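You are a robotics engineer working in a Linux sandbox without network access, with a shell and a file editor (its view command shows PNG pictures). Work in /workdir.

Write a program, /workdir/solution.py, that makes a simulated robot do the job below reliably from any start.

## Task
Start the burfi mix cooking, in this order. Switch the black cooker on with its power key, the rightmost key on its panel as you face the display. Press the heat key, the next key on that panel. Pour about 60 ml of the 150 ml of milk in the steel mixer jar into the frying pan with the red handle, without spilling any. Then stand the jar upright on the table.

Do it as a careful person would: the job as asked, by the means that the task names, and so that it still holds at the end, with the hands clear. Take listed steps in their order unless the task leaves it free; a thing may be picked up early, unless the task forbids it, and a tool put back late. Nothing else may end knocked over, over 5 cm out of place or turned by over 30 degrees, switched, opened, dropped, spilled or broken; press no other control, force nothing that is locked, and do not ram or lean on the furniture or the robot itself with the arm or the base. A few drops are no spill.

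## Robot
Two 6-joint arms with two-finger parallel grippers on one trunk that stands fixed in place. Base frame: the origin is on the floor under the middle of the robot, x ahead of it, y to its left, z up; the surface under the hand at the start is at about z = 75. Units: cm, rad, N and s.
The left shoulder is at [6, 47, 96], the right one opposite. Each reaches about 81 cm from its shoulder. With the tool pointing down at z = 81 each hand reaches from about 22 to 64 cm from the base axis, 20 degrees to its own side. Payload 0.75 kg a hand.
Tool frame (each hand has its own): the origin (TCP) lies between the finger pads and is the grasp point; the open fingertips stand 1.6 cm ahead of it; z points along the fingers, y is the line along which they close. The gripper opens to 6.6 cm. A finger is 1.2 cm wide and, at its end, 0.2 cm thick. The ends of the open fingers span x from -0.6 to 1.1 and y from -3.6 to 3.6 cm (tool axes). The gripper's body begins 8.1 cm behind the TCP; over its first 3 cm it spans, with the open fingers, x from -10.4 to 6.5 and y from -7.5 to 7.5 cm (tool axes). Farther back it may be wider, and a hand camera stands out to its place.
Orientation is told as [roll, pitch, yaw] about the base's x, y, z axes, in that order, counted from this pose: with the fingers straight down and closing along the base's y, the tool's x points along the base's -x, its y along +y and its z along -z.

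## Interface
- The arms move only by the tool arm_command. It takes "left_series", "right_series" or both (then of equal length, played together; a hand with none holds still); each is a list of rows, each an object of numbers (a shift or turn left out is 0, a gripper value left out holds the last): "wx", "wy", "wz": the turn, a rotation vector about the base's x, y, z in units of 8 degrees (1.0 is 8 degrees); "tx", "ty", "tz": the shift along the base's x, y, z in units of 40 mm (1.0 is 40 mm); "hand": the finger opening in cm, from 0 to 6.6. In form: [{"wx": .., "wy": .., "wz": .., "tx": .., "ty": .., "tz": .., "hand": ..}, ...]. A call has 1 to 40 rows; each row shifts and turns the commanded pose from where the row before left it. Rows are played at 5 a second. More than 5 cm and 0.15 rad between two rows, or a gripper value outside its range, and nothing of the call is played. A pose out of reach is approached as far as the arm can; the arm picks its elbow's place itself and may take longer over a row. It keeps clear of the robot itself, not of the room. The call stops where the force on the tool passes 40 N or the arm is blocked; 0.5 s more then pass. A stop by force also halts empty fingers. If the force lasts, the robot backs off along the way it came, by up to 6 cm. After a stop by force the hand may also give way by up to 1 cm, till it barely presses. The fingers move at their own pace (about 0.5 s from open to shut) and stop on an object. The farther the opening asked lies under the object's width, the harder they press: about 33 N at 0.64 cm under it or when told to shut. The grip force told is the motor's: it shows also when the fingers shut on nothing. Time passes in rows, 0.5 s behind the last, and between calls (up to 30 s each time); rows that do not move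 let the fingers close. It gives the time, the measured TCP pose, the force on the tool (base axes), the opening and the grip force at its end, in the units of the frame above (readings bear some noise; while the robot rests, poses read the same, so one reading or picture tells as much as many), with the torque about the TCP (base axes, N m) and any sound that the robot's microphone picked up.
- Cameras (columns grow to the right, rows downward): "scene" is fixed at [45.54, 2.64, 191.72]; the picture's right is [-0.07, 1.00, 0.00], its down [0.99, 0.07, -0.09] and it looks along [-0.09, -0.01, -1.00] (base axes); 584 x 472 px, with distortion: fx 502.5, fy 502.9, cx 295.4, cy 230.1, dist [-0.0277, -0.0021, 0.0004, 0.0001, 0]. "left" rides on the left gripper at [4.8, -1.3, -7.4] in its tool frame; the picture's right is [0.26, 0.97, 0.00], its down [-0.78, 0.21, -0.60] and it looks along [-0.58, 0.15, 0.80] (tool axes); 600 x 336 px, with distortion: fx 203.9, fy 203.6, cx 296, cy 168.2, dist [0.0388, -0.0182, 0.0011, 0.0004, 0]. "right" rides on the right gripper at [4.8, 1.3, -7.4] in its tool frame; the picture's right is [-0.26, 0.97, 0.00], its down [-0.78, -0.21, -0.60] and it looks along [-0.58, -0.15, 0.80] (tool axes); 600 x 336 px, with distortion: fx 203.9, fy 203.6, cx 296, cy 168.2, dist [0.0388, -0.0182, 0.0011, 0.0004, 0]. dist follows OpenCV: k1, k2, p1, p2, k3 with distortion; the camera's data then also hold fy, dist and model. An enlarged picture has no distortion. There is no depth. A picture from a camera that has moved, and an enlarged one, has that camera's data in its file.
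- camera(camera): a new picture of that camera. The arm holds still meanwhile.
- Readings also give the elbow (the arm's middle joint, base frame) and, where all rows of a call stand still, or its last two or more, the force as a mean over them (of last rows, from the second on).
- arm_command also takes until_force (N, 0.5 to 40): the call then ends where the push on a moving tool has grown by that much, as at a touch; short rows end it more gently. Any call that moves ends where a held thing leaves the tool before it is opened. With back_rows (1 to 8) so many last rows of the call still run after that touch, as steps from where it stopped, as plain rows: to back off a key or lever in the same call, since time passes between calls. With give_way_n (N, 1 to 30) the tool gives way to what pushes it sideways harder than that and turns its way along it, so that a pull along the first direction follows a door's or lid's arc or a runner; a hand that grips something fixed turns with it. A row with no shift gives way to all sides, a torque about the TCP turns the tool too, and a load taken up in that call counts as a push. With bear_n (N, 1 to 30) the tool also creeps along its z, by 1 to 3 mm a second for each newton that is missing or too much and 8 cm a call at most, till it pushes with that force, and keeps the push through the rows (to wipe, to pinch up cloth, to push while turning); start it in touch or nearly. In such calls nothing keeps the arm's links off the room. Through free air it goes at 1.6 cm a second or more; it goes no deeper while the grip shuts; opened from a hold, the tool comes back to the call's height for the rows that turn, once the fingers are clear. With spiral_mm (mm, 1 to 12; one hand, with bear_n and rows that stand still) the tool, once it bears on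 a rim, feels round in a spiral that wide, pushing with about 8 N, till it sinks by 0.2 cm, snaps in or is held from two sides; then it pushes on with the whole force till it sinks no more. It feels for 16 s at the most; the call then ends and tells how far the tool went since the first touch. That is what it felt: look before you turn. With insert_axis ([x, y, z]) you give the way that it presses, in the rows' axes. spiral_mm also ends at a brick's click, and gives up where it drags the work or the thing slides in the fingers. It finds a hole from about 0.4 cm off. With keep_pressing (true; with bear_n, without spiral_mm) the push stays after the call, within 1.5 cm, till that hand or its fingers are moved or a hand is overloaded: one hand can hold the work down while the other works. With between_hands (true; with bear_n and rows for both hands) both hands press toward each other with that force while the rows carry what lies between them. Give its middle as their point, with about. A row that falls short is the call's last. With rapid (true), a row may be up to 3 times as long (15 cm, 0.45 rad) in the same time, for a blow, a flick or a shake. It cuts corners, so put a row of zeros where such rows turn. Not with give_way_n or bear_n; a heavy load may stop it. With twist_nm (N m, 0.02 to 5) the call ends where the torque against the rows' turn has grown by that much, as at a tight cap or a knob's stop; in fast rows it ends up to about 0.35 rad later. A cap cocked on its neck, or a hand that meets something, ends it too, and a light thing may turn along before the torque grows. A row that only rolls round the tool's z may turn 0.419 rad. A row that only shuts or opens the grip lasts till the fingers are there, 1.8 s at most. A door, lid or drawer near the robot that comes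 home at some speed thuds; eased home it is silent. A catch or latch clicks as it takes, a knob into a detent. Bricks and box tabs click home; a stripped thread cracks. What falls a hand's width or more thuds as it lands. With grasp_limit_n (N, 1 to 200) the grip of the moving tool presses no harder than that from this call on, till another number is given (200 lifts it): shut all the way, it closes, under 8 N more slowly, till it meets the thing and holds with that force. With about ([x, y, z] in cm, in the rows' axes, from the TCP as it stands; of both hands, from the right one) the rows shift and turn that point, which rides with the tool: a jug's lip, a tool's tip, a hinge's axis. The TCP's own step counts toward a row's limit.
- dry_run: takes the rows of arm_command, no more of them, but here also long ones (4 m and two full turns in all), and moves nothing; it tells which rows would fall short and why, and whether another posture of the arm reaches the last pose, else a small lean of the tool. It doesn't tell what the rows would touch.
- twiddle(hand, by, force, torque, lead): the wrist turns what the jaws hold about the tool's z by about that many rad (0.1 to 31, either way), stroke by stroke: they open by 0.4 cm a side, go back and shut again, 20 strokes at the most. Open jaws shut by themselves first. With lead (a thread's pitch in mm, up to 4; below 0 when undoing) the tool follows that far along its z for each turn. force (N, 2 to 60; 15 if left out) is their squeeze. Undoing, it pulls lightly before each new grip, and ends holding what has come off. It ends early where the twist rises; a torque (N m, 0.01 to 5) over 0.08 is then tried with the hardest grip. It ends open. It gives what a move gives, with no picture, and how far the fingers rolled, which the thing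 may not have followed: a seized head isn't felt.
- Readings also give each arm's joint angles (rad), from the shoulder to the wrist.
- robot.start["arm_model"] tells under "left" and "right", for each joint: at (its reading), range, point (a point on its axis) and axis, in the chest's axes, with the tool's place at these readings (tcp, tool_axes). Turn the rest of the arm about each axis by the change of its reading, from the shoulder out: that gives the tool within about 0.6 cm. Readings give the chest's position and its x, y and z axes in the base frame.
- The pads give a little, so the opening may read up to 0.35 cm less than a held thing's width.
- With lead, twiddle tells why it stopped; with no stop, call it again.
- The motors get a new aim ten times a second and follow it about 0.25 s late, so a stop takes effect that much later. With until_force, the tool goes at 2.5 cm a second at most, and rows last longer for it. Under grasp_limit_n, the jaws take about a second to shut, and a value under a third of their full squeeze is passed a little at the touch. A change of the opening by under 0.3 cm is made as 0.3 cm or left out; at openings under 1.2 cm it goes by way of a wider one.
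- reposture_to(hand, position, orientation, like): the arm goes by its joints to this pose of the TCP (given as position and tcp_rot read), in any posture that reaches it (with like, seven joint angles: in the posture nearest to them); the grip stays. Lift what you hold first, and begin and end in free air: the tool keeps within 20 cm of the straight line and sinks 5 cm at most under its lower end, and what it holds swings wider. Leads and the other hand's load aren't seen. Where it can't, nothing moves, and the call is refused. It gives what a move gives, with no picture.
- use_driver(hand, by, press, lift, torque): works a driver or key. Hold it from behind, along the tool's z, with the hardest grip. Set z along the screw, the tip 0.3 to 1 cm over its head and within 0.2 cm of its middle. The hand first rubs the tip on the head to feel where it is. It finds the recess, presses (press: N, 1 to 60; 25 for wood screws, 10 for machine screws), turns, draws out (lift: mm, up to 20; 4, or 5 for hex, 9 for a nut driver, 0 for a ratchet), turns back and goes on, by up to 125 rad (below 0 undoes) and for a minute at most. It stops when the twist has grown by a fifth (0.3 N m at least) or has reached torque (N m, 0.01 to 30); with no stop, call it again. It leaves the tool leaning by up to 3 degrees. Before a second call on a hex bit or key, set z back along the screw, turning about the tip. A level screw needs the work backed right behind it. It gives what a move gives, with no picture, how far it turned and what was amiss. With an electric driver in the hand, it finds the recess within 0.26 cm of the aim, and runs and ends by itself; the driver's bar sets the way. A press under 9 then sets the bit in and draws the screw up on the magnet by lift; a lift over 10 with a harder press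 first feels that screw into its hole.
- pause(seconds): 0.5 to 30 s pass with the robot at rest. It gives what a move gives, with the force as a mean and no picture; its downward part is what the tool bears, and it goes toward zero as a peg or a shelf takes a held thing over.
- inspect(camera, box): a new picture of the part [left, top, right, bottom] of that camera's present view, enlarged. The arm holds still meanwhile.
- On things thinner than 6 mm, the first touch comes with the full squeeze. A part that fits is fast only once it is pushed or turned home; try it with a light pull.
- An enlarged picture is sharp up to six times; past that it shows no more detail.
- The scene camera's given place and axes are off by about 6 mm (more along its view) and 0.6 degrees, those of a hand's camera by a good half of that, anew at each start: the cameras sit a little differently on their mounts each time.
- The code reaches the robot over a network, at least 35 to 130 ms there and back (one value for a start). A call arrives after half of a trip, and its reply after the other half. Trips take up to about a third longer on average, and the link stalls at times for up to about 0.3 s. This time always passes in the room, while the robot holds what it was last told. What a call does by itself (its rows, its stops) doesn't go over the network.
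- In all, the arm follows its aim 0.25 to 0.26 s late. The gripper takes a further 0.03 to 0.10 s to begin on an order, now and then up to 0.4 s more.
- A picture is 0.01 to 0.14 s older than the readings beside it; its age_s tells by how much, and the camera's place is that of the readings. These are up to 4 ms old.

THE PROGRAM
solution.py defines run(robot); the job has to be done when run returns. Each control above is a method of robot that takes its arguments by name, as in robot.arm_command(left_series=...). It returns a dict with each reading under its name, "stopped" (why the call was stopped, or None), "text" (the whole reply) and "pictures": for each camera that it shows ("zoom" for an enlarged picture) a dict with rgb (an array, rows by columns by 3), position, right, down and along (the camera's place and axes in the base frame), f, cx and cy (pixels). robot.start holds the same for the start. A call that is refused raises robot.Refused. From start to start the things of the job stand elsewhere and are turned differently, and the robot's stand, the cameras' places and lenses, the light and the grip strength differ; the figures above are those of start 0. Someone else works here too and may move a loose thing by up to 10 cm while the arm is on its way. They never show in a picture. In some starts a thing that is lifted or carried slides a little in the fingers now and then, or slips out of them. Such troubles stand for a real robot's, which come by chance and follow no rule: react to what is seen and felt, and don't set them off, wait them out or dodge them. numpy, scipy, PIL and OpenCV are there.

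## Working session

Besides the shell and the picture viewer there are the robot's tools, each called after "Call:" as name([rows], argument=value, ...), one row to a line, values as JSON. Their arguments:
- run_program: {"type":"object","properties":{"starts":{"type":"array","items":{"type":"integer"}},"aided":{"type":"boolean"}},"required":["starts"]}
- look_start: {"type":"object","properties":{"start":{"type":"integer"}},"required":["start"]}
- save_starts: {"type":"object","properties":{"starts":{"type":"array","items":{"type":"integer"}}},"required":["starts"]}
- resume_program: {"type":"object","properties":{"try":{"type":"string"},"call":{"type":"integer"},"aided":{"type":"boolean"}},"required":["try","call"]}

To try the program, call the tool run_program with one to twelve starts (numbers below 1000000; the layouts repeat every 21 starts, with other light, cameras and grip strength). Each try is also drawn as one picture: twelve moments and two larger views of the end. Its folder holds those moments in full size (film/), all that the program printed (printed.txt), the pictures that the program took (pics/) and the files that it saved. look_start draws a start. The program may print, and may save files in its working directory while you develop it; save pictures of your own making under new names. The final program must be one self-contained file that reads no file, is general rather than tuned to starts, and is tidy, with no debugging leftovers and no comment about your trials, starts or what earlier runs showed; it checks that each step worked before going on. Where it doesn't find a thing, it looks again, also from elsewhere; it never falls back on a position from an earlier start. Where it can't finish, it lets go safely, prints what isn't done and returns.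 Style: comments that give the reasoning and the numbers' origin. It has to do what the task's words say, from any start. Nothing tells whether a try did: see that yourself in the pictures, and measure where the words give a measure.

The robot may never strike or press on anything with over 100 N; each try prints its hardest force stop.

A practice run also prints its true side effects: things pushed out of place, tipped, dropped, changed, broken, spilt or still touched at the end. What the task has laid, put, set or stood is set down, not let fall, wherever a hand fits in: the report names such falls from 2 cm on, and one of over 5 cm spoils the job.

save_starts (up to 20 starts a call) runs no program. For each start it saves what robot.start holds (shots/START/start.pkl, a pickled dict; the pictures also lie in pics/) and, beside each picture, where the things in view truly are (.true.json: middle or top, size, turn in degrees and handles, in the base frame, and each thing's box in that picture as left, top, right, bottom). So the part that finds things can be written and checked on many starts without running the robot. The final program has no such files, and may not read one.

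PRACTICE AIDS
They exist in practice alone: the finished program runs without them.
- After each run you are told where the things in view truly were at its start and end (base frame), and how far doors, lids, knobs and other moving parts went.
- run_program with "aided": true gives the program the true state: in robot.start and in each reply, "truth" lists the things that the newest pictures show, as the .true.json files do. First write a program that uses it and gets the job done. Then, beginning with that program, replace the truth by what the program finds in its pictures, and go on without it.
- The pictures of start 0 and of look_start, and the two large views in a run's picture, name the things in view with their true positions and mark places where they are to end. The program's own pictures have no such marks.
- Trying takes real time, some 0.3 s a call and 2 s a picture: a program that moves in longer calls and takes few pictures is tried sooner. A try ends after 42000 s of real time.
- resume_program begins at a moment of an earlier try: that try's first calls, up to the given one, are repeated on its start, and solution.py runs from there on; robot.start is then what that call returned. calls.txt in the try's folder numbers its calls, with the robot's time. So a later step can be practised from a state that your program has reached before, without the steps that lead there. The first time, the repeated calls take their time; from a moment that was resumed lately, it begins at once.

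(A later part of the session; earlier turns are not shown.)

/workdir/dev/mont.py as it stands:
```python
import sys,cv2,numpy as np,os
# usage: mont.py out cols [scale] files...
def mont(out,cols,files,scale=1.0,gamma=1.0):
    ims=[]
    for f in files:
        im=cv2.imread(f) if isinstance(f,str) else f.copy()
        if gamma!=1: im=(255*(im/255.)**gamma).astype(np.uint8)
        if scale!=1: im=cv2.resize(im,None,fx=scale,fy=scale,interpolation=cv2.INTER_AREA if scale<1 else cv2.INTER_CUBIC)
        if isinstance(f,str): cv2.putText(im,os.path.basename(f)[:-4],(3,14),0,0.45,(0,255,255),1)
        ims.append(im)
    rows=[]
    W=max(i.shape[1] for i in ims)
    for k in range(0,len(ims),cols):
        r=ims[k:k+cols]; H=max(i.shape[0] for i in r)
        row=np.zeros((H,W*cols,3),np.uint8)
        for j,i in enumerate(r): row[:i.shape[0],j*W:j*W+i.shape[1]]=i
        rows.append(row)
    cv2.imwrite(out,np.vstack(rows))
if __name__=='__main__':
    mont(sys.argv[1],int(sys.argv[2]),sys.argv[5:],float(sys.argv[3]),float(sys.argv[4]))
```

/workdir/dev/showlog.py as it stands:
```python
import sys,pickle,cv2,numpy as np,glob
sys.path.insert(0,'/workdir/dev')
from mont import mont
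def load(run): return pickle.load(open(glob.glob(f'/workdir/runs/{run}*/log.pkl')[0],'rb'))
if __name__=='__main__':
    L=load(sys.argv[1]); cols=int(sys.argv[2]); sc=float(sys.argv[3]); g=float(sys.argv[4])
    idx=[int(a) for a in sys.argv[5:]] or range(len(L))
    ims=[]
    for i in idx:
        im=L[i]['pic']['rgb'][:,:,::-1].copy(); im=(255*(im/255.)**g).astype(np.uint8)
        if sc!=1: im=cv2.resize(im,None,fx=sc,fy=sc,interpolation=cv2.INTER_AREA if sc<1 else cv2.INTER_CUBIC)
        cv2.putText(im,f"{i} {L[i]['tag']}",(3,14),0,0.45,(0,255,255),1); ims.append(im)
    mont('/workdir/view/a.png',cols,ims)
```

Call:
run_program(starts=[0,2,9,10,13,17,19,14], aided=true)

```text
start 0: the program ran to its end; ended at 47 s after 40 calls; force stops 0; side effects: mixer jar is still touched; picture: runs/009_start0/film.png
truly, at the start (base frame, cm): power key middle [31.5, -17.5, 81.1], slid to -0.0 (shut 0.0, open 0.0); heat key middle [31.5, -15.2, 81.1], slid to -0.0 (shut 0.0, open 0.0); mixer jar middle [27.9, 24.8, 80.1], turned 78.0 degrees; frying pan middle [52.8, -3.2, 85.4], turned 41.0 degrees; plus key middle [31.5, 5.2, 81.1], slid to -0.0 (shut 0.0, open 0.0); minus key middle [31.5, 7.5, 81.1], slid to -0.0 (shut 0.0, open 0.0); ghee lump middle [46.2, -27.2, 76.3]; checked towel middle [30.5, -34.2, 75.4], its own corners [[36.2, -44.8, 75.1], [35.9, -22.4, 75.1], [24.0, -24.0, 76.3], [24.4, -45.9, 75.7]], 34% lying open; flowered plate middle [48.7, -29.1, 76.0], turned 90.0 degrees; polythene sheet middle [52.3, -26.7, 76.4], its own corners [[58.5, -30.9, 77.1], [51.3, -19.4, 77.6], [51.4, -20.7, 77.7], [56.8, -30.8, 79.7]], 44% lying open; induction cooker middle [48.2, -5.0, 78.1], turned 90.0 degrees; steel tumbler middle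 [30.5, -56.0, 80.0], turned 90.0 degrees; peanut bowl middle [49.0, -50.5, 77.1], turned 90.0 degrees
truly, at the end (base frame, cm): power key middle [31.5, -17.5, 81.1], slid to -0.0 (shut 0.0, open 0.0); heat key middle [31.5, -15.2, 81.1], slid to -0.0 (shut 0.0, open 0.0); mixer jar middle [44.5, 5.3, 96.1], turned -59.0 degrees; frying pan middle [52.8, -3.2, 85.4], turned 41.0 degrees; grinding rotor middle [45.2, 5.2, 95.1], turned to -0.1 degrees (shut 0.0, open 360.0); plus key middle [31.5, 5.2, 81.1], slid to -0.0 (shut 0.0, open 0.0); induction cooker middle [48.2, -5.0, 78.1], turned 90.0 degrees; minus key middle [31.5, 7.5, 81.1], slid to -0.0 (shut 0.0, open 0.0); steel tumbler middle [30.5, -56.0, 80.0], turned 90.0 degrees; checked towel middle [30.5, -34.2, 75.4], its own corners [[36.2, -44.8, 75.1], [35.9, -22.4, 75.1], [24.0, -24.0, 76.3], [24.4, -45.9, 75.7]], 34% lying open; ghee jar lid middle [29.5, -66.5, 84.4], turned -110.0 degrees; ghee jar middle [29.5, -66.5, 79.9], turned -110.0 degrees; white plate middle [54.9, 25.5, 76.0], turned 90.0 degrees; peanut bowl middle [49.0, -50.5, 77.1], turned 90.0 degrees; ghee lump middle [46.2, -27.2, 76.3]; polythene sheet middle [52.3, -26.7, 76.4], its own corners [[58.5, -30.9, 77.1], [51.3, -19.4, 77.6], [51.4, -20.7, 77.7], [56.8, -30.8, 79.7]], 44% lying open
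truly, parts that move: power key slides from 0 (shut) to 0 (open) mm: -0 at the start, -0 to -0 on the way, -0 at the end; heat key slides from 0 (shut) to 0 (open) mm: -0 at the start, -0 to -0 on the way, -0 at the end; plus key slides from 0 (shut) to 0 (open) mm: -0 at the start, -0 to -0 on the way, -0 at the end; minus key slides from 0 (shut) to 0 (open) mm: -0 at the start, -0 to -0 on the way, -0 at the end; speed knob turns from 0 (shut) to 120 (open) degrees: 0 at the start, 0 to 0 on the way, 0 at the end; grinding rotor turns from 0 (shut) to 360 (open) degrees: -0 at the start, -0.1 to -0 on the way, -0.1 at the end

start 2: the program ran to its end; ended at 46 s after 40 calls; force stops 0; side effects: mixer jar is still touched; picture: runs/009_start2/film.png
truly, at the start (base frame, cm): power key middle [36.5, -7.5, 81.1], slid to -0.0 (shut 0.0, open 0.0); heat key middle [36.5, -5.2, 81.1], slid to -0.0 (shut 0.0, open 0.0); mixer jar middle [30.9, 37.8, 80.1], turned 114.0 degrees; frying pan middle [52.0, 5.1, 85.4], turned -63.0 degrees; plus key middle [36.4, 15.2, 81.1], slid to -0.0 (shut 0.0, open 0.0); minus key middle [36.4, 17.5, 81.1], slid to -0.0 (shut 0.0, open 0.0); checked towel middle [35.5, -24.2, 75.4], its own corners [[41.2, -34.8, 75.1], [40.9, -12.4, 75.1], [29.1, -14.0, 76.3], [29.4, -35.9, 75.7]], 34% lying open; induction cooker middle [53.2, 5.0, 78.1], turned 90.0 degrees; ghee lump middle [51.2, -17.2, 76.3]; flowered plate middle [53.7, -19.1, 76.0], turned 90.0 degrees; polythene sheet middle [57.3, -16.7, 76.4], its own corners [[63.5, -20.9, 77.1], [56.3, -9.4, 77.6], [56.4, -10.7, 77.7], [61.8, -20.8, 79.7]], 44% lying open
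truly, at the end (base frame, cm): power key middle [36.5, -7.5, 81.1], slid to -0.0 (shut 0.0, open 0.0); heat key middle [36.5, -5.2, 81.1], slid to -0.0 (shut 0.0, open 0.0); mixer jar middle [50.2, 12.7, 96.0], turned -28.0 degrees; frying pan middle [52.0, 5.1, 85.4], turned -63.0 degrees; grinding rotor middle [50.8, 12.5, 95.0], turned to -0.5 degrees (shut 0.0, open 360.0); induction cooker middle [53.2, 5.0, 78.1], turned 90.0 degrees; plus key middle [36.4, 15.2, 81.1], slid to -0.0 (shut 0.0, open 0.0); minus key middle [36.4, 17.5, 81.1], slid to -0.0 (shut 0.0, open 0.0); ghee jar lid middle [34.5, -56.5, 84.4], turned -110.0 degrees; steel tumbler middle [35.5, -46.0, 80.0], turned 90.0 degrees; ghee jar middle [34.5, -56.5, 79.9], turned -110.0 degrees; cardamom jar lid middle [36.0, -66.5, 83.2], turned -120.0 degrees; checked towel middle [35.5, -24.2, 75.4], its own corners [[41.2, -34.8, 75.1], [40.9, -12.4, 75.1], [29.1, -14.0, 76.3], [29.4, -35.9, 75.7]], 34% lying open; ghee lump middle [51.2, -17.2, 76.3]; white plate middle [59.9, 35.5, 76.0], turned 90.0 degrees; polythene sheet middle [57.3, -16.7, 76.4], its own corners [[63.5, -20.9, 77.1], [56.3, -9.4, 77.6], [56.4, -10.7, 77.7], [61.8, -20.8, 79.7]], 44% lying open
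truly, parts that move: power key slides from 0 (shut) to 0 (open) mm: -0 at the start, -0 to -0 on the way, -0 at the end; heat key slides from 0 (shut) to 0 (open) mm: -0 at the start, -0 to -0 on the way, -0 at the end; plus key slides from 0 (shut) to 0 (open) mm: -0 at the start, -0 to -0 on the way, -0 at the end; minus key slides from 0 (shut) to 0 (open) mm: -0 at the start, -0 to -0 on the way, -0 at the end; speed knob turns from 0 (shut) to 120 (open) degrees: 0 at the start, 0 to 0 on the way, 0 at the end; grinding rotor turns from 0 (shut) to 360 (open) degrees: -0.5 at the start, -0.5 to -0.5 on the way, -0.5 at the end

start 9: the program ran to its end; ended at 44 s after 40 calls; force stops 0; side effects: mixer jar is still touched; picture: runs/009_start9/film.png
truly, at the start (base frame, cm): power key middle [31.4, -7.5, 81.1], slid to -0.0 (shut 0.0, open 0.0); heat key middle [31.4, -5.2, 81.1], slid to -0.0 (shut 0.0, open 0.0); mixer jar middle [26.5, 38.1, 80.1], turned -37.0 degrees; frying pan middle [41.1, 7.3, 85.4], turned -105.0 degrees; minus key middle [31.4, 17.5, 81.1], slid to -0.0 (shut 0.0, open 0.0); induction cooker middle [48.2, 5.0, 78.1], turned 90.0 degrees; ghee lump middle [46.2, -17.2, 76.3]; checked towel middle [30.5, -24.2, 75.4], its own corners [[36.2, -34.8, 75.1], [35.9, -12.4, 75.1], [24.0, -14.0, 76.3], [24.4, -35.9, 75.7]], 34% lying open; flowered plate middle [48.7, -19.1, 76.0], turned 90.0 degrees; polythene sheet middle [52.3, -16.7, 76.4], its own corners [[58.5, -20.9, 77.1], [51.3, -9.4, 77.6], [51.4, -10.7, 77.7], [56.8, -20.8, 79.7]], 44% lying open; wooden paddle middle [38.2, 51.2, 75.5], turned 90.0 degrees; mixer jar lid middle [27.8, 52.5, 76.9], turned 90.0 degrees; white plate middle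 [54.9, 35.5, 76.0], turned 90.0 degrees
truly, at the end (base frame, cm): power key middle [31.4, -7.5, 81.1], slid to -0.0 (shut 0.0, open 0.0); heat key middle [31.4, -5.2, 81.1], slid to -0.0 (shut 0.0, open 0.0); mixer jar middle [45.4, 14.1, 96.2], turned -165.0 degrees; frying pan middle [41.1, 7.3, 85.4], turned -105.0 degrees; grinding rotor middle [45.9, 13.9, 95.3], turned to -0.0 degrees (shut 0.0, open 360.0); induction cooker middle [48.2, 5.0, 78.1], turned 90.0 degrees; ghee jar lid middle [29.5, -56.5, 84.4], turned -110.0 degrees; plus key middle [31.4, 15.2, 81.1], slid to -0.0 (shut 0.0, open 0.0); minus key middle [31.4, 17.5, 81.1], slid to -0.0 (shut 0.0, open 0.0); steel tumbler middle [30.5, -46.0, 80.0], turned 90.0 degrees; ghee jar middle [29.5, -56.5, 79.9], turned -110.0 degrees; cardamom jar lid middle [31.0, -66.5, 83.2], turned -120.0 degrees; checked towel middle [30.5, -24.2, 75.4], its own corners [[36.2, -34.8, 75.1], [35.9, -12.4, 75.1], [24.0, -14.0, 76.3], [24.4, -35.9, 75.7]], 34% lying open; white plate middle [54.9, 35.5, 76.0], turned 90.0 degrees; cardamom jar middle [31.0, -66.5, 79.3], turned -120.0 degrees; peanut bowl middle [49.0, -40.5, 77.1], turned 90.0 degrees
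truly, parts that move: power key slides from 0 (shut) to 0 (open) mm: -0 at the start, -0 to -0 on the way, -0 at the end; heat key slides from 0 (shut) to 0 (open) mm: -0 at the start, -0 to -0 on the way, -0 at the end; minus key slides from 0 (shut) to 0 (open) mm: -0 at the start, -0 to -0 on the way, -0 at the end; speed knob turns from 0 (shut) to 120 (open) degrees: 0 at the start, 0 to 0 on the way, 0 at the end; plus key slides from 0 (shut) to 0 (open) mm: -0 at the start, -0 to -0 on the way, -0 at the end; grinding rotor turns from 0 (shut) to 360 (open) degrees: -0 at the start, -0 to -0 on the way, -0 at the end

start 10: the program ran to its end; ended at 46 s after 40 calls; force stops 0; side effects: mixer jar is still touched; picture: runs/009_start10/film.png
truly, at the start (base frame, cm): power key middle [31.5, -7.5, 81.1], slid to -0.0 (shut 0.0, open 0.0); heat key middle [31.5, -5.2, 81.1], slid to -0.0 (shut 0.0, open 0.0); mixer jar middle [28.6, 38.3, 80.1], turned 92.0 degrees; frying pan middle [47.6, 10.6, 85.4], turned 174.0 degrees; plus key middle [31.5, 15.2, 81.1], slid to -0.0 (shut 0.0, open 0.0); minus key middle [31.5, 17.5, 81.1], slid to -0.0 (shut 0.0, open 0.0); induction cooker middle [48.2, 5.0, 78.1], turned 90.0 degrees; checked towel middle [30.5, -24.2, 75.4], its own corners [[36.2, -34.8, 75.1], [35.9, -12.4, 75.1], [24.0, -14.0, 76.3], [24.4, -35.9, 75.7]], 34% lying open; ghee lump middle [46.2, -17.2, 76.3]; flowered plate middle [48.7, -19.1, 76.0], turned 90.0 degrees; polythene sheet middle [52.3, -16.7, 76.4], its own corners [[58.5, -20.9, 77.1], [51.3, -9.4, 77.6], [51.4, -10.7, 77.7], [56.8, -20.8, 79.7]], 44% lying open; wooden paddle middle [38.2, 51.2, 75.5], turned 90.0 degrees; white plate middle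 [54.9, 35.5, 76.0], turned 90.0 degrees; mixer jar lid middle [27.8, 52.5, 76.9], turned 90.0 degrees
truly, at the end (base frame, cm): power key middle [31.5, -7.5, 81.1], slid to -0.0 (shut 0.0, open 0.0); heat key middle [31.5, -5.2, 81.1], slid to -0.0 (shut 0.0, open 0.0); mixer jar middle [52.9, 15.5, 96.0], turned -51.0 degrees; frying pan middle [47.6, 10.6, 85.4], turned 174.0 degrees; grinding rotor middle [53.5, 15.3, 95.0], turned to 0.1 degrees (shut 0.0, open 360.0); induction cooker middle [48.2, 5.0, 78.1], turned 90.0 degrees; ghee jar lid middle [29.5, -56.5, 84.4], turned -110.0 degrees; steel tumbler middle [30.5, -46.0, 80.0], turned 90.0 degrees; ghee jar middle [29.5, -56.5, 79.9], turned -110.0 degrees; plus key middle [31.5, 15.2, 81.1], slid to -0.0 (shut 0.0, open 0.0); minus key middle [31.5, 17.5, 81.1], slid to -0.0 (shut 0.0, open 0.0); cardamom jar lid middle [31.0, -66.5, 83.2], turned -120.0 degrees; white plate middle [54.9, 35.5, 76.0], turned 90.0 degrees; checked towel middle [30.5, -24.2, 75.4], its own corners [[36.2, -34.8, 75.1], [35.9, -12.4, 75.1], [24.0, -14.0, 76.3], [24.4, -35.9, 75.7]], 34% lying open; cardamom jar middle [31.0, -66.5, 79.3], turned -120.0 degrees; peanut bowl middle [49.0, -40.5, 77.1], turned 90.0 degrees
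truly, parts that move: power key slides from 0 (shut) to 0 (open) mm: -0 at the start, -0 to -0 on the way, -0 at the end; heat key slides from 0 (shut) to 0 (open) mm: -0 at the start, -0 to -0 on the way, -0 at the end; plus key slides from 0 (shut) to 0 (open) mm: -0 at the start, -0 to -0 on the way, -0 at the end; minus key slides from 0 (shut) to 0 (open) mm: -0 at the start, -0 to -0 on the way, -0 at the end; speed knob turns from 0 (shut) to 120 (open) degrees: 0 at the start, 0 to 0 on the way, 0 at the end; grinding rotor turns from 0 (shut) to 360 (open) degrees: 0.1 at the start, 0.1 to 0.1 on the way, 0.1 at the end

start 13: the program ran to its end; ended at 46 s after 40 calls; force stops 0; side effects: mixer jar is still touched; picture: runs/009_start13/film.png
truly, at the start (base frame, cm): power key middle [31.5, -12.5, 81.1], slid to -0.0 (shut 0.0, open 0.0); heat key middle [31.5, -10.2, 81.1], slid to -0.0 (shut 0.0, open 0.0); mixer jar middle [26.9, 25.6, 80.1], turned 86.0 degrees; frying pan middle [54.2, 1.5, 85.4], turned -116.0 degrees; minus key middle [31.5, 12.5, 81.1], slid to -0.0 (shut 0.0, open 0.0); plus key middle [31.5, 10.2, 81.1], slid to -0.0 (shut 0.0, open 0.0); induction cooker middle [48.2, 0.0, 78.1], turned 90.0 degrees; checked towel middle [30.5, -29.2, 75.4], its own corners [[36.2, -39.8, 75.1], [35.9, -17.4, 75.1], [24.0, -19.0, 76.3], [24.4, -40.9, 75.7]], 34% lying open; ghee lump middle [46.2, -22.2, 76.3]; flowered plate middle [48.7, -24.1, 76.0], turned 90.0 degrees; polythene sheet middle [52.3, -21.7, 76.4], its own corners [[58.5, -25.9, 77.1], [51.3, -14.4, 77.6], [51.4, -15.7, 77.7], [56.8, -25.8, 79.7]], 44% lying open; white plate middle [54.9, 30.5, 76.0], turned 90.0 degrees; wooden paddle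 middle [38.2, 46.2, 75.5], turned 90.0 degrees; mixer jar lid middle [27.8, 47.5, 76.9], turned 90.0 degrees
truly, at the end (base frame, cm): power key middle [31.5, -12.5, 81.1], slid to -0.0 (shut 0.0, open 0.0); heat key middle [31.5, -10.2, 81.1], slid to -0.0 (shut 0.0, open 0.0); mixer jar middle [51.7, 14.4, 95.9], turned -50.0 degrees; frying pan middle [54.2, 1.5, 85.4], turned -116.0 degrees; grinding rotor middle [52.2, 14.2, 94.9], turned to 0.0 degrees (shut 0.0, open 360.0); induction cooker middle [48.2, 0.0, 78.1], turned 90.0 degrees; steel tumbler middle [30.5, -51.0, 80.0], turned 90.0 degrees; ghee jar lid middle [29.5, -61.5, 84.4], turned -110.0 degrees; minus key middle [31.5, 12.5, 81.1], slid to -0.0 (shut 0.0, open 0.0); plus key middle [31.5, 10.2, 81.1], slid to -0.0 (shut 0.0, open 0.0); white plate middle [54.9, 30.5, 76.0], turned 90.0 degrees; ghee jar middle [29.5, -61.5, 79.9], turned -110.0 degrees; checked towel middle [30.5, -29.2, 75.4], its own corners [[36.2, -39.8, 75.1], [35.9, -17.4, 75.1], [24.0, -19.0, 76.3], [24.4, -40.9, 75.7]], 34% lying open; cardamom jar lid middle [31.0, -71.5, 83.2], turned -120.0 degrees; peanut bowl middle [49.0, -45.5, 77.1], turned 90.0 degrees; cardamom jar middle [31.0, -71.5, 79.3], turned -120.0 degrees
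truly, parts that move: power key slides from 0 (shut) to 0 (open) mm: -0 at the start, -0 to -0 on the way, -0 at the end; heat key slides from 0 (shut) to 0 (open) mm: -0 at the start, -0 to -0 on the way, -0 at the end; minus key slides from 0 (shut) to 0 (open) mm: -0 at the start, -0 to -0 on the way, -0 at the end; plus key slides from 0 (shut) to 0 (open) mm: -0 at the start, -0 to -0 on the way, -0 at the end; speed knob turns from 0 (shut) to 120 (open) degrees: 0 at the start, 0 to 0 on the way, 0 at the end; grinding rotor turns from 0 (shut) to 360 (open) degrees: 0 at the start, 0 to 0 on the way, 0 at the end

start 17: the program ran to its end; ended at 45 s after 40 calls; force stops 0; side effects: mixer jar is still touched; picture: runs/009_start17/film.png
truly, at the start (base frame, cm): power key middle [31.5, -17.5, 81.1], slid to -0.0 (shut 0.0, open 0.0); heat key middle [31.5, -15.2, 81.1], slid to -0.0 (shut 0.0, open 0.0); mixer jar middle [33.7, 18.6, 80.1], turned -28.0 degrees; frying pan middle [42.2, -5.4, 85.4], turned -68.0 degrees; induction cooker middle [48.2, -5.0, 78.1], turned 90.0 degrees; checked towel middle [30.5, -34.2, 75.4], its own corners [[36.2, -44.8, 75.1], [36.0, -22.4, 75.1], [24.1, -24.0, 76.3], [24.4, -45.9, 75.7]], 34% lying open; ghee lump middle [46.2, -27.2, 76.3]; flowered plate middle [48.7, -29.1, 76.0], turned 90.0 degrees; polythene sheet middle [52.3, -26.7, 76.4], its own corners [[58.5, -30.9, 77.1], [51.3, -19.4, 77.6], [51.4, -20.7, 77.7], [56.8, -30.8, 79.7]], 44% lying open
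truly, at the end (base frame, cm): power key middle [31.5, -17.5, 81.1], slid to -0.0 (shut 0.0, open 0.0); heat key middle [31.5, -15.2, 81.1], slid to -0.0 (shut 0.0, open 0.0); mixer jar middle [40.6, 4.3, 95.6], turned -154.0 degrees; frying pan middle [42.2, -5.4, 85.4], turned -68.0 degrees; grinding rotor middle [41.0, 4.0, 94.6], turned to 0.0 degrees (shut 0.0, open 360.0); induction cooker middle [48.2, -5.0, 78.1], turned 90.0 degrees; steel tumbler middle [30.5, -56.0, 80.0], turned 90.0 degrees; checked towel middle [30.5, -34.2, 75.4], its own corners [[36.2, -44.8, 75.1], [36.0, -22.4, 75.1], [24.1, -24.0, 76.3], [24.4, -45.9, 75.7]], 34% lying open; ghee jar lid middle [29.5, -66.5, 84.4], turned -110.0 degrees; ghee jar middle [29.5, -66.5, 79.9], turned -110.0 degrees; white plate middle [54.9, 25.5, 76.0], turned 90.0 degrees; peanut bowl middle [49.0, -50.5, 77.1], turned 90.0 degrees; ghee lump middle [46.2, -27.2, 76.3]; flowered plate middle [48.7, -29.1, 76.0], turned 90.0 degrees; polythene sheet middle [52.3, -26.7, 76.4], its own corners [[58.5, -30.9, 77.1], [51.3, -19.4, 77.6], [51.4, -20.7, 77.7], [56.8, -30.8, 79.7]], 44% lying open; cardamom jar lid middle [31.0, -76.5, 83.2], turned -120.0 degrees
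truly, parts that move: power key slides from 0 (shut) to 0 (open) mm: -0 at the start, -0 to -0 on the way, -0 at the end; heat key slides from 0 (shut) to 0 (open) mm: -0 at the start, -0 to -0 on the way, -0 at the end; speed knob turns from 0 (shut) to 120 (open) degrees: 0 at the start, 0 to 0 on the way, 0 at the end; minus key slides from 0 (shut) to 0 (open) mm: -0 at the start, -0 to -0 on the way, -0 at the end; plus key slides from 0 (shut) to 0 (open) mm: -0 at the start, -0 to -0 on the way, -0 at the end; grinding rotor turns from 0 (shut) to 360 (open) degrees: 0 at the start, 0 to 0 on the way, 0 at the end

start 19: the program ran to its end; ended at 44 s after 40 calls; force stops 0; side effects: mixer jar is still touched; picture: runs/009_start19/film.png
truly, at the start (base frame, cm): power key middle [31.5, -12.5, 81.1], slid to -0.0 (shut 0.0, open 0.0); heat key middle [31.5, -10.2, 81.1], slid to -0.0 (shut 0.0, open 0.0); mixer jar middle [24.4, 34.9, 80.1], turned -95.0 degrees; frying pan middle [45.9, -2.5, 85.4], turned -152.0 degrees; minus key middle [31.5, 12.5, 81.1], slid to -0.0 (shut 0.0, open 0.0); plus key middle [31.5, 10.2, 81.1], slid to -0.0 (shut 0.0, open 0.0); induction cooker middle [48.2, 0.0, 78.1], turned 90.0 degrees; checked towel middle [30.5, -29.2, 75.4], its own corners [[36.2, -39.8, 75.1], [35.9, -17.4, 75.1], [24.0, -19.0, 76.3], [24.4, -40.9, 75.7]], 34% lying open; ghee lump middle [46.2, -22.2, 76.3]; flowered plate middle [48.7, -24.1, 76.0], turned 90.0 degrees; polythene sheet middle [52.3, -21.7, 76.4], its own corners [[58.5, -25.9, 77.1], [51.3, -14.4, 77.6], [51.4, -15.7, 77.7], [56.8, -25.8, 79.7]], 44% lying open
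truly, at the end (base frame, cm): power key middle [31.5, -12.5, 81.1], slid to -0.0 (shut 0.0, open 0.0); heat key middle [31.5, -10.2, 81.1], slid to -0.0 (shut 0.0, open 0.0); mixer jar middle [47.5, 10.6, 95.5], turned 129.0 degrees; frying pan middle [45.9, -2.5, 85.4], turned -152.0 degrees; induction cooker middle [48.2, 0.0, 78.1], turned 90.0 degrees; plus key middle [31.5, 10.2, 81.1], slid to -0.0 (shut 0.0, open 0.0); minus key middle [31.5, 12.5, 81.1], slid to -0.0 (shut 0.0, open 0.0); steel tumbler middle [30.5, -51.0, 80.0], turned 90.0 degrees; ghee jar lid middle [29.5, -61.5, 84.4], turned -110.0 degrees; ghee jar middle [29.5, -61.5, 79.9], turned -110.0 degrees; checked towel middle [30.5, -29.2, 75.4], its own corners [[36.2, -39.8, 75.1], [35.9, -17.4, 75.1], [24.0, -19.0, 76.3], [24.4, -40.9, 75.7]], 34% lying open; white plate middle [54.9, 30.5, 76.0], turned 90.0 degrees; cardamom jar lid middle [31.0, -71.5, 83.2], turned -120.0 degrees; peanut bowl middle [49.0, -45.5, 77.1], turned 90.0 degrees; polythene sheet middle [52.3, -21.7, 76.4], its own corners [[58.5, -25.9, 77.1], [51.3, -14.4, 77.6], [51.4, -15.7, 77.7], [56.8, -25.8, 79.7]], 44% lying open; ghee lump middle [46.2, -22.2, 76.3]
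truly, parts that move: power key slides from 0 (shut) to 0 (open) mm: -0 at the start, -0 to -0 on the way, -0 at the end; heat key slides from 0 (shut) to 0 (open) mm: -0 at the start, -0 to -0 on the way, -0 at the end; minus key slides from 0 (shut) to 0 (open) mm: -0 at the start, -0 to -0 on the way, -0 at the end; plus key slides from 0 (shut) to 0 (open) mm: -0 at the start, -0 to -0 on the way, -0 at the end; speed knob turns from 0 (shut) to 120 (open) degrees: 0 at the start, 0 to 0 on the way, 0 at the end; grinding rotor turns from 0 (shut) to 360 (open) degrees: 0 at the start, 0 to 0 on the way, 0 at the end

start 14: the program ran to its end; ended at 47 s after 40 calls; force stops 0; side effects: mixer jar is still touched; picture: runs/009_start14/film.png
truly, at the start (base frame, cm): power key middle [31.5, -12.5, 81.1], slid to -0.0 (shut 0.0, open 0.0); heat key middle [31.5, -10.2, 81.1], slid to -0.0 (shut 0.0, open 0.0); mixer jar middle [26.6, 23.7, 80.1], turned 17.0 degrees; frying pan middle [56.0, 6.2, 85.4], turned 1.0 degrees; plus key middle [31.4, 10.2, 81.1], slid to -0.0 (shut 0.0, open 0.0); minus key middle [31.4, 12.5, 81.1], slid to -0.0 (shut 0.0, open 0.0); induction cooker middle [48.2, 0.0, 78.1], turned 90.0 degrees; checked towel middle [30.5, -29.2, 75.4], its own corners [[36.2, -39.8, 75.1], [36.0, -17.4, 75.1], [24.1, -19.0, 76.3], [24.4, -40.9, 75.7]], 34% lying open; ghee lump middle [46.2, -22.2, 76.3]; flowered plate middle [48.7, -24.1, 76.0], turned 90.0 degrees; polythene sheet middle [52.3, -21.7, 76.4], its own corners [[58.5, -25.9, 77.1], [51.3, -14.4, 77.6], [51.4, -15.7, 77.7], [56.8, -25.8, 79.7]], 44% lying open
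truly, at the end (base frame, cm): power key middle [31.5, -12.5, 81.1], slid to -0.0 (shut 0.0, open 0.0); heat key middle [31.5, -10.2, 81.1], slid to -0.0 (shut 0.0, open 0.0); mixer jar middle [49.5, 11.0, 96.2], turned -119.0 degrees; frying pan middle [56.0, 6.2, 85.4], turned 1.0 degrees; grinding rotor middle [50.0, 10.8, 95.2], turned to -0.4 degrees (shut 0.0, open 360.0); induction cooker middle [48.2, 0.0, 78.1], turned 90.0 degrees; steel tumbler middle [30.5, -51.0, 80.0], turned 90.0 degrees; plus key middle [31.4, 10.2, 81.1], slid to -0.0 (shut 0.0, open 0.0); minus key middle [31.4, 12.5, 81.1], slid to -0.0 (shut 0.0, open 0.0); ghee jar lid middle [29.5, -61.5, 84.4], turned -110.0 degrees; checked towel middle [30.5, -29.2, 75.4], its own corners [[36.2, -39.8, 75.1], [36.0, -17.4, 75.1], [24.1, -19.0, 76.3], [24.4, -40.9, 75.7]], 34% lying open; ghee jar middle [29.5, -61.5, 79.9], turned -110.0 degrees; white plate middle [54.9, 30.5, 76.0], turned 90.0 degrees; cardamom jar lid middle [31.0, -71.5, 83.2], turned -120.0 degrees; peanut bowl middle [49.0, -45.5, 77.1], turned 90.0 degrees; polythene sheet middle [52.3, -21.7, 76.4], its own corners [[58.5, -25.9, 77.1], [51.3, -14.4, 77.6], [51.4, -15.7, 77.7], [56.8, -25.8, 79.7]], 44% lying open
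truly, parts that move: power key slides from 0 (shut) to 0 (open) mm: -0 at the start, -0 to -0 on the way, -0 at the end; heat key slides from 0 (shut) to 0 (open) mm: -0 at the start, -0 to -0 on the way, -0 at the end; plus key slides from 0 (shut) to 0 (open) mm: -0 at the start, -0 to -0 on the way, -0 at the end; minus key slides from 0 (shut) to 0 (open) mm: -0 at the start, -0 to -0 on the way, -0 at the end; speed knob turns from 0 (shut) to 120 (open) degrees: 0 at the start, 0 to 0 on the way, 0 at the end; grinding rotor turns from 0 (shut) to 360 (open) degrees: -0.5 at the start, -0.5 to -0.4 on the way, -0.4 at the end
```

```bash
cd /workdir
for r in runs/009*; do stat -c '%n %z' $r/pics/000_scene.png $r/film.png | cut -c1-62 | tr '\n' ' '; echo; done; python3 dev/showlog.py 009_start13 5 0.66 0.75 3 4 5 6 7 8 9 10 11 13 14 15 16 17 18 19 21
```

```text
runs/009_start0/pics/000_scene.png 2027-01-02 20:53:24.9153797 runs/009_start0/film.png 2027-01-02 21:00:29.023399979 +0000 
runs/009_start10/pics/000_scene.png 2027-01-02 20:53:10.763161 runs/009_start10/film.png 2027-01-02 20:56:09.223387559 +0000 
runs/009_start13/pics/000_scene.png 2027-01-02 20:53:10.854448 runs/009_start13/film.png 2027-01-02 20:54:44.551383511 +0000 
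runs/009_start14/pics/000_scene.png 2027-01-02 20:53:10.759345 runs/009_start14/film.png 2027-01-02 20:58:15.423393592 +0000 
runs/009_start17/pics/000_scene.png 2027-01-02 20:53:10.667379 runs/009_start17/film.png 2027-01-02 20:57:11.679390545 +0000 
runs/009_start19/pics/000_scene.png 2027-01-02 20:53:23.627909 runs/009_start19/film.png 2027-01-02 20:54:46.743383616 +0000 
runs/009_start2/pics/000_scene.png 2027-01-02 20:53:25.0964892 runs/009_start2/film.png 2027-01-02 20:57:16.195390761 +0000 
runs/009_start9/pics/000_scene.png 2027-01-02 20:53:24.7590710 runs/009_start9/film.png 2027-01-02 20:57:47.815392272 +0000 
```

View /workdir/view/a.png

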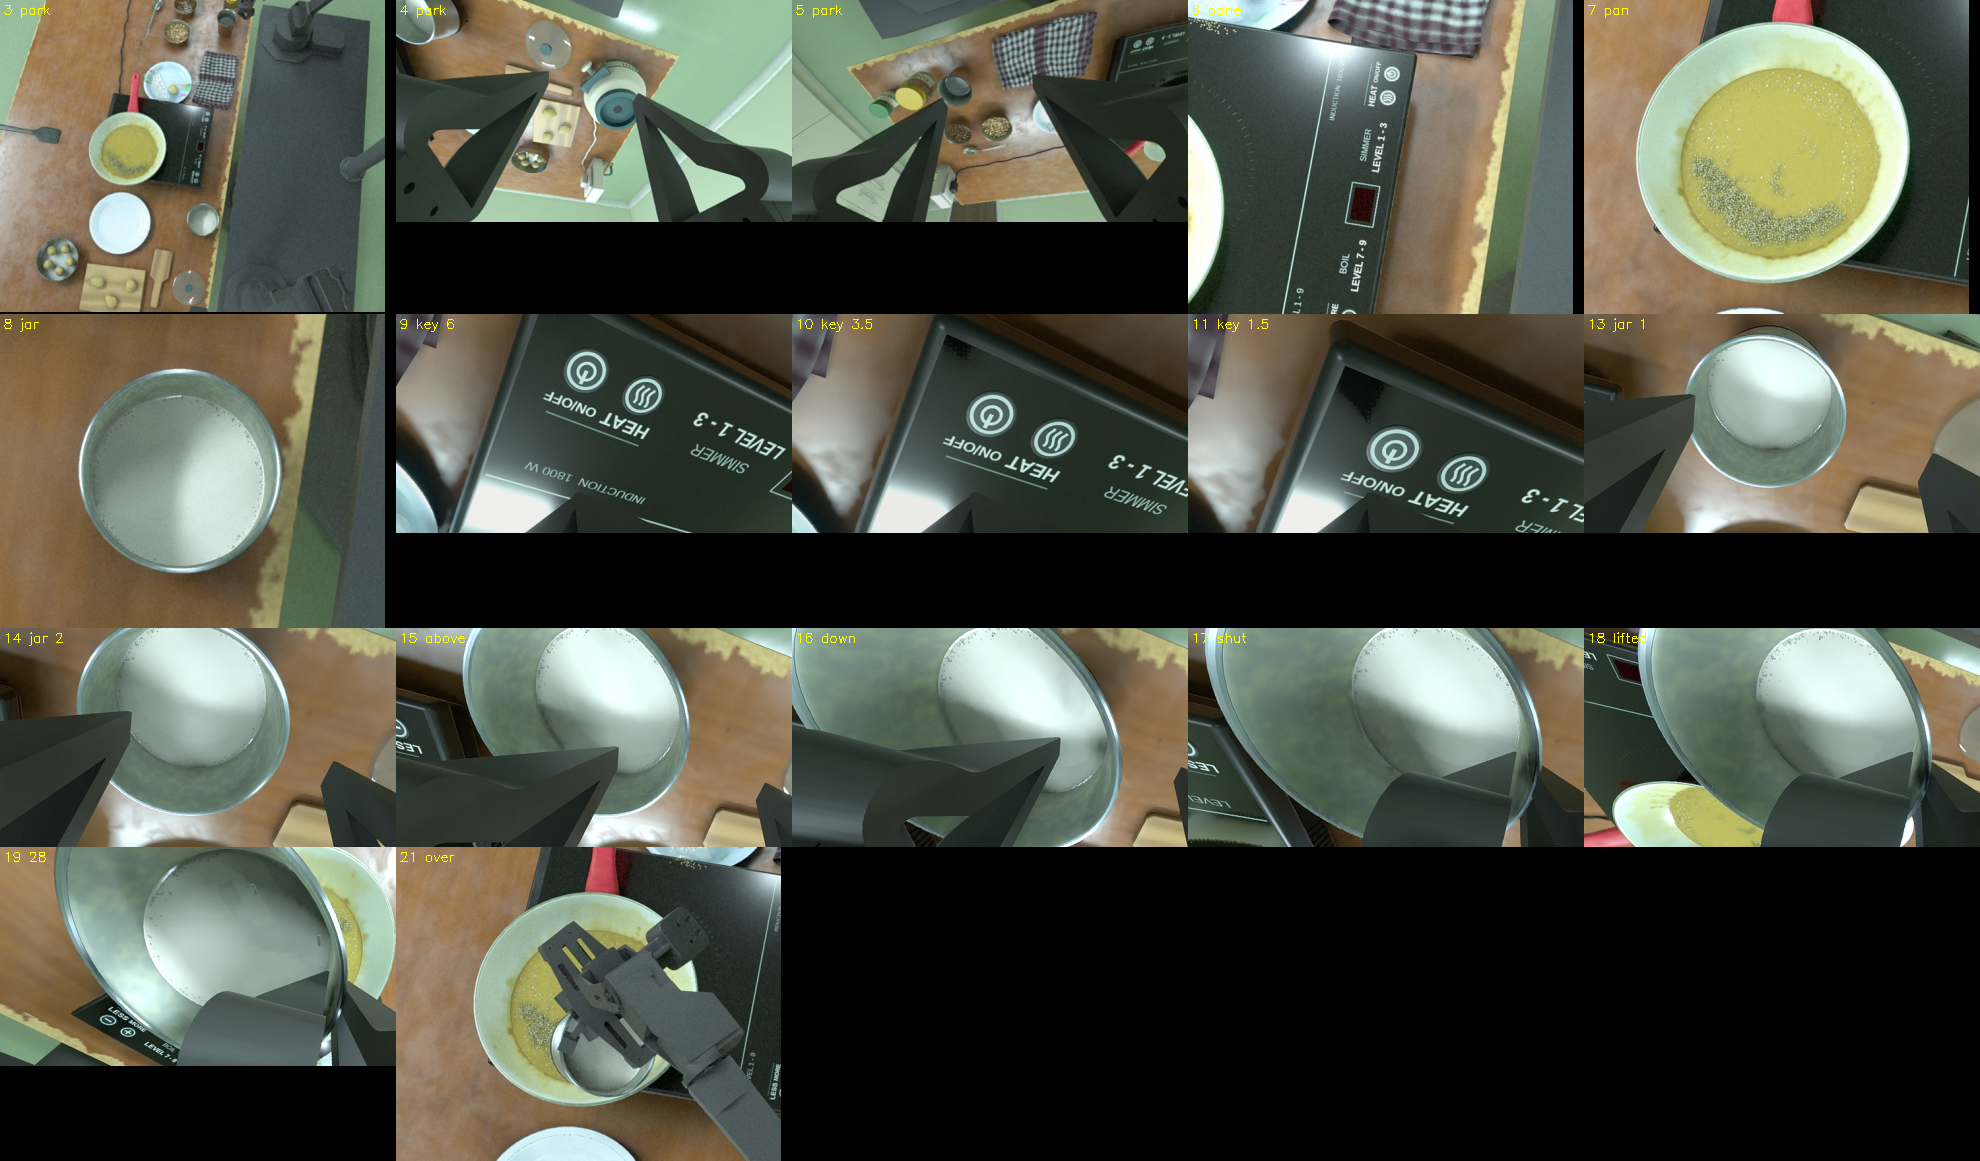

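```bash
cd /workdir; python3 - <<'E'
import sys; sys.path.insert(0,'/workdir/dev')
from showlog import *
ims=[]
for s in (0,2,9,10,17,19):
    L=load(f'009_start{s}/'[:-1]) if False else pickle.load(open(f'/workdir/runs/009_start{s}/log.pkl','rb'))
    im=[l for l in L if l['tag']=='28'][0]['pic']['rgb'][:,60:560,::-1]
    ims.append((255*(im/255.)**.7).astype(np.uint8))
mont('/workdir/view/a.png',3,ims,1.3)
p=[l for l in L if l['tag']=='28'][0]['pic']; print(p['f'],p['cx'],p['cy'])
E
```

```text
278.8 493.5 247.6
```

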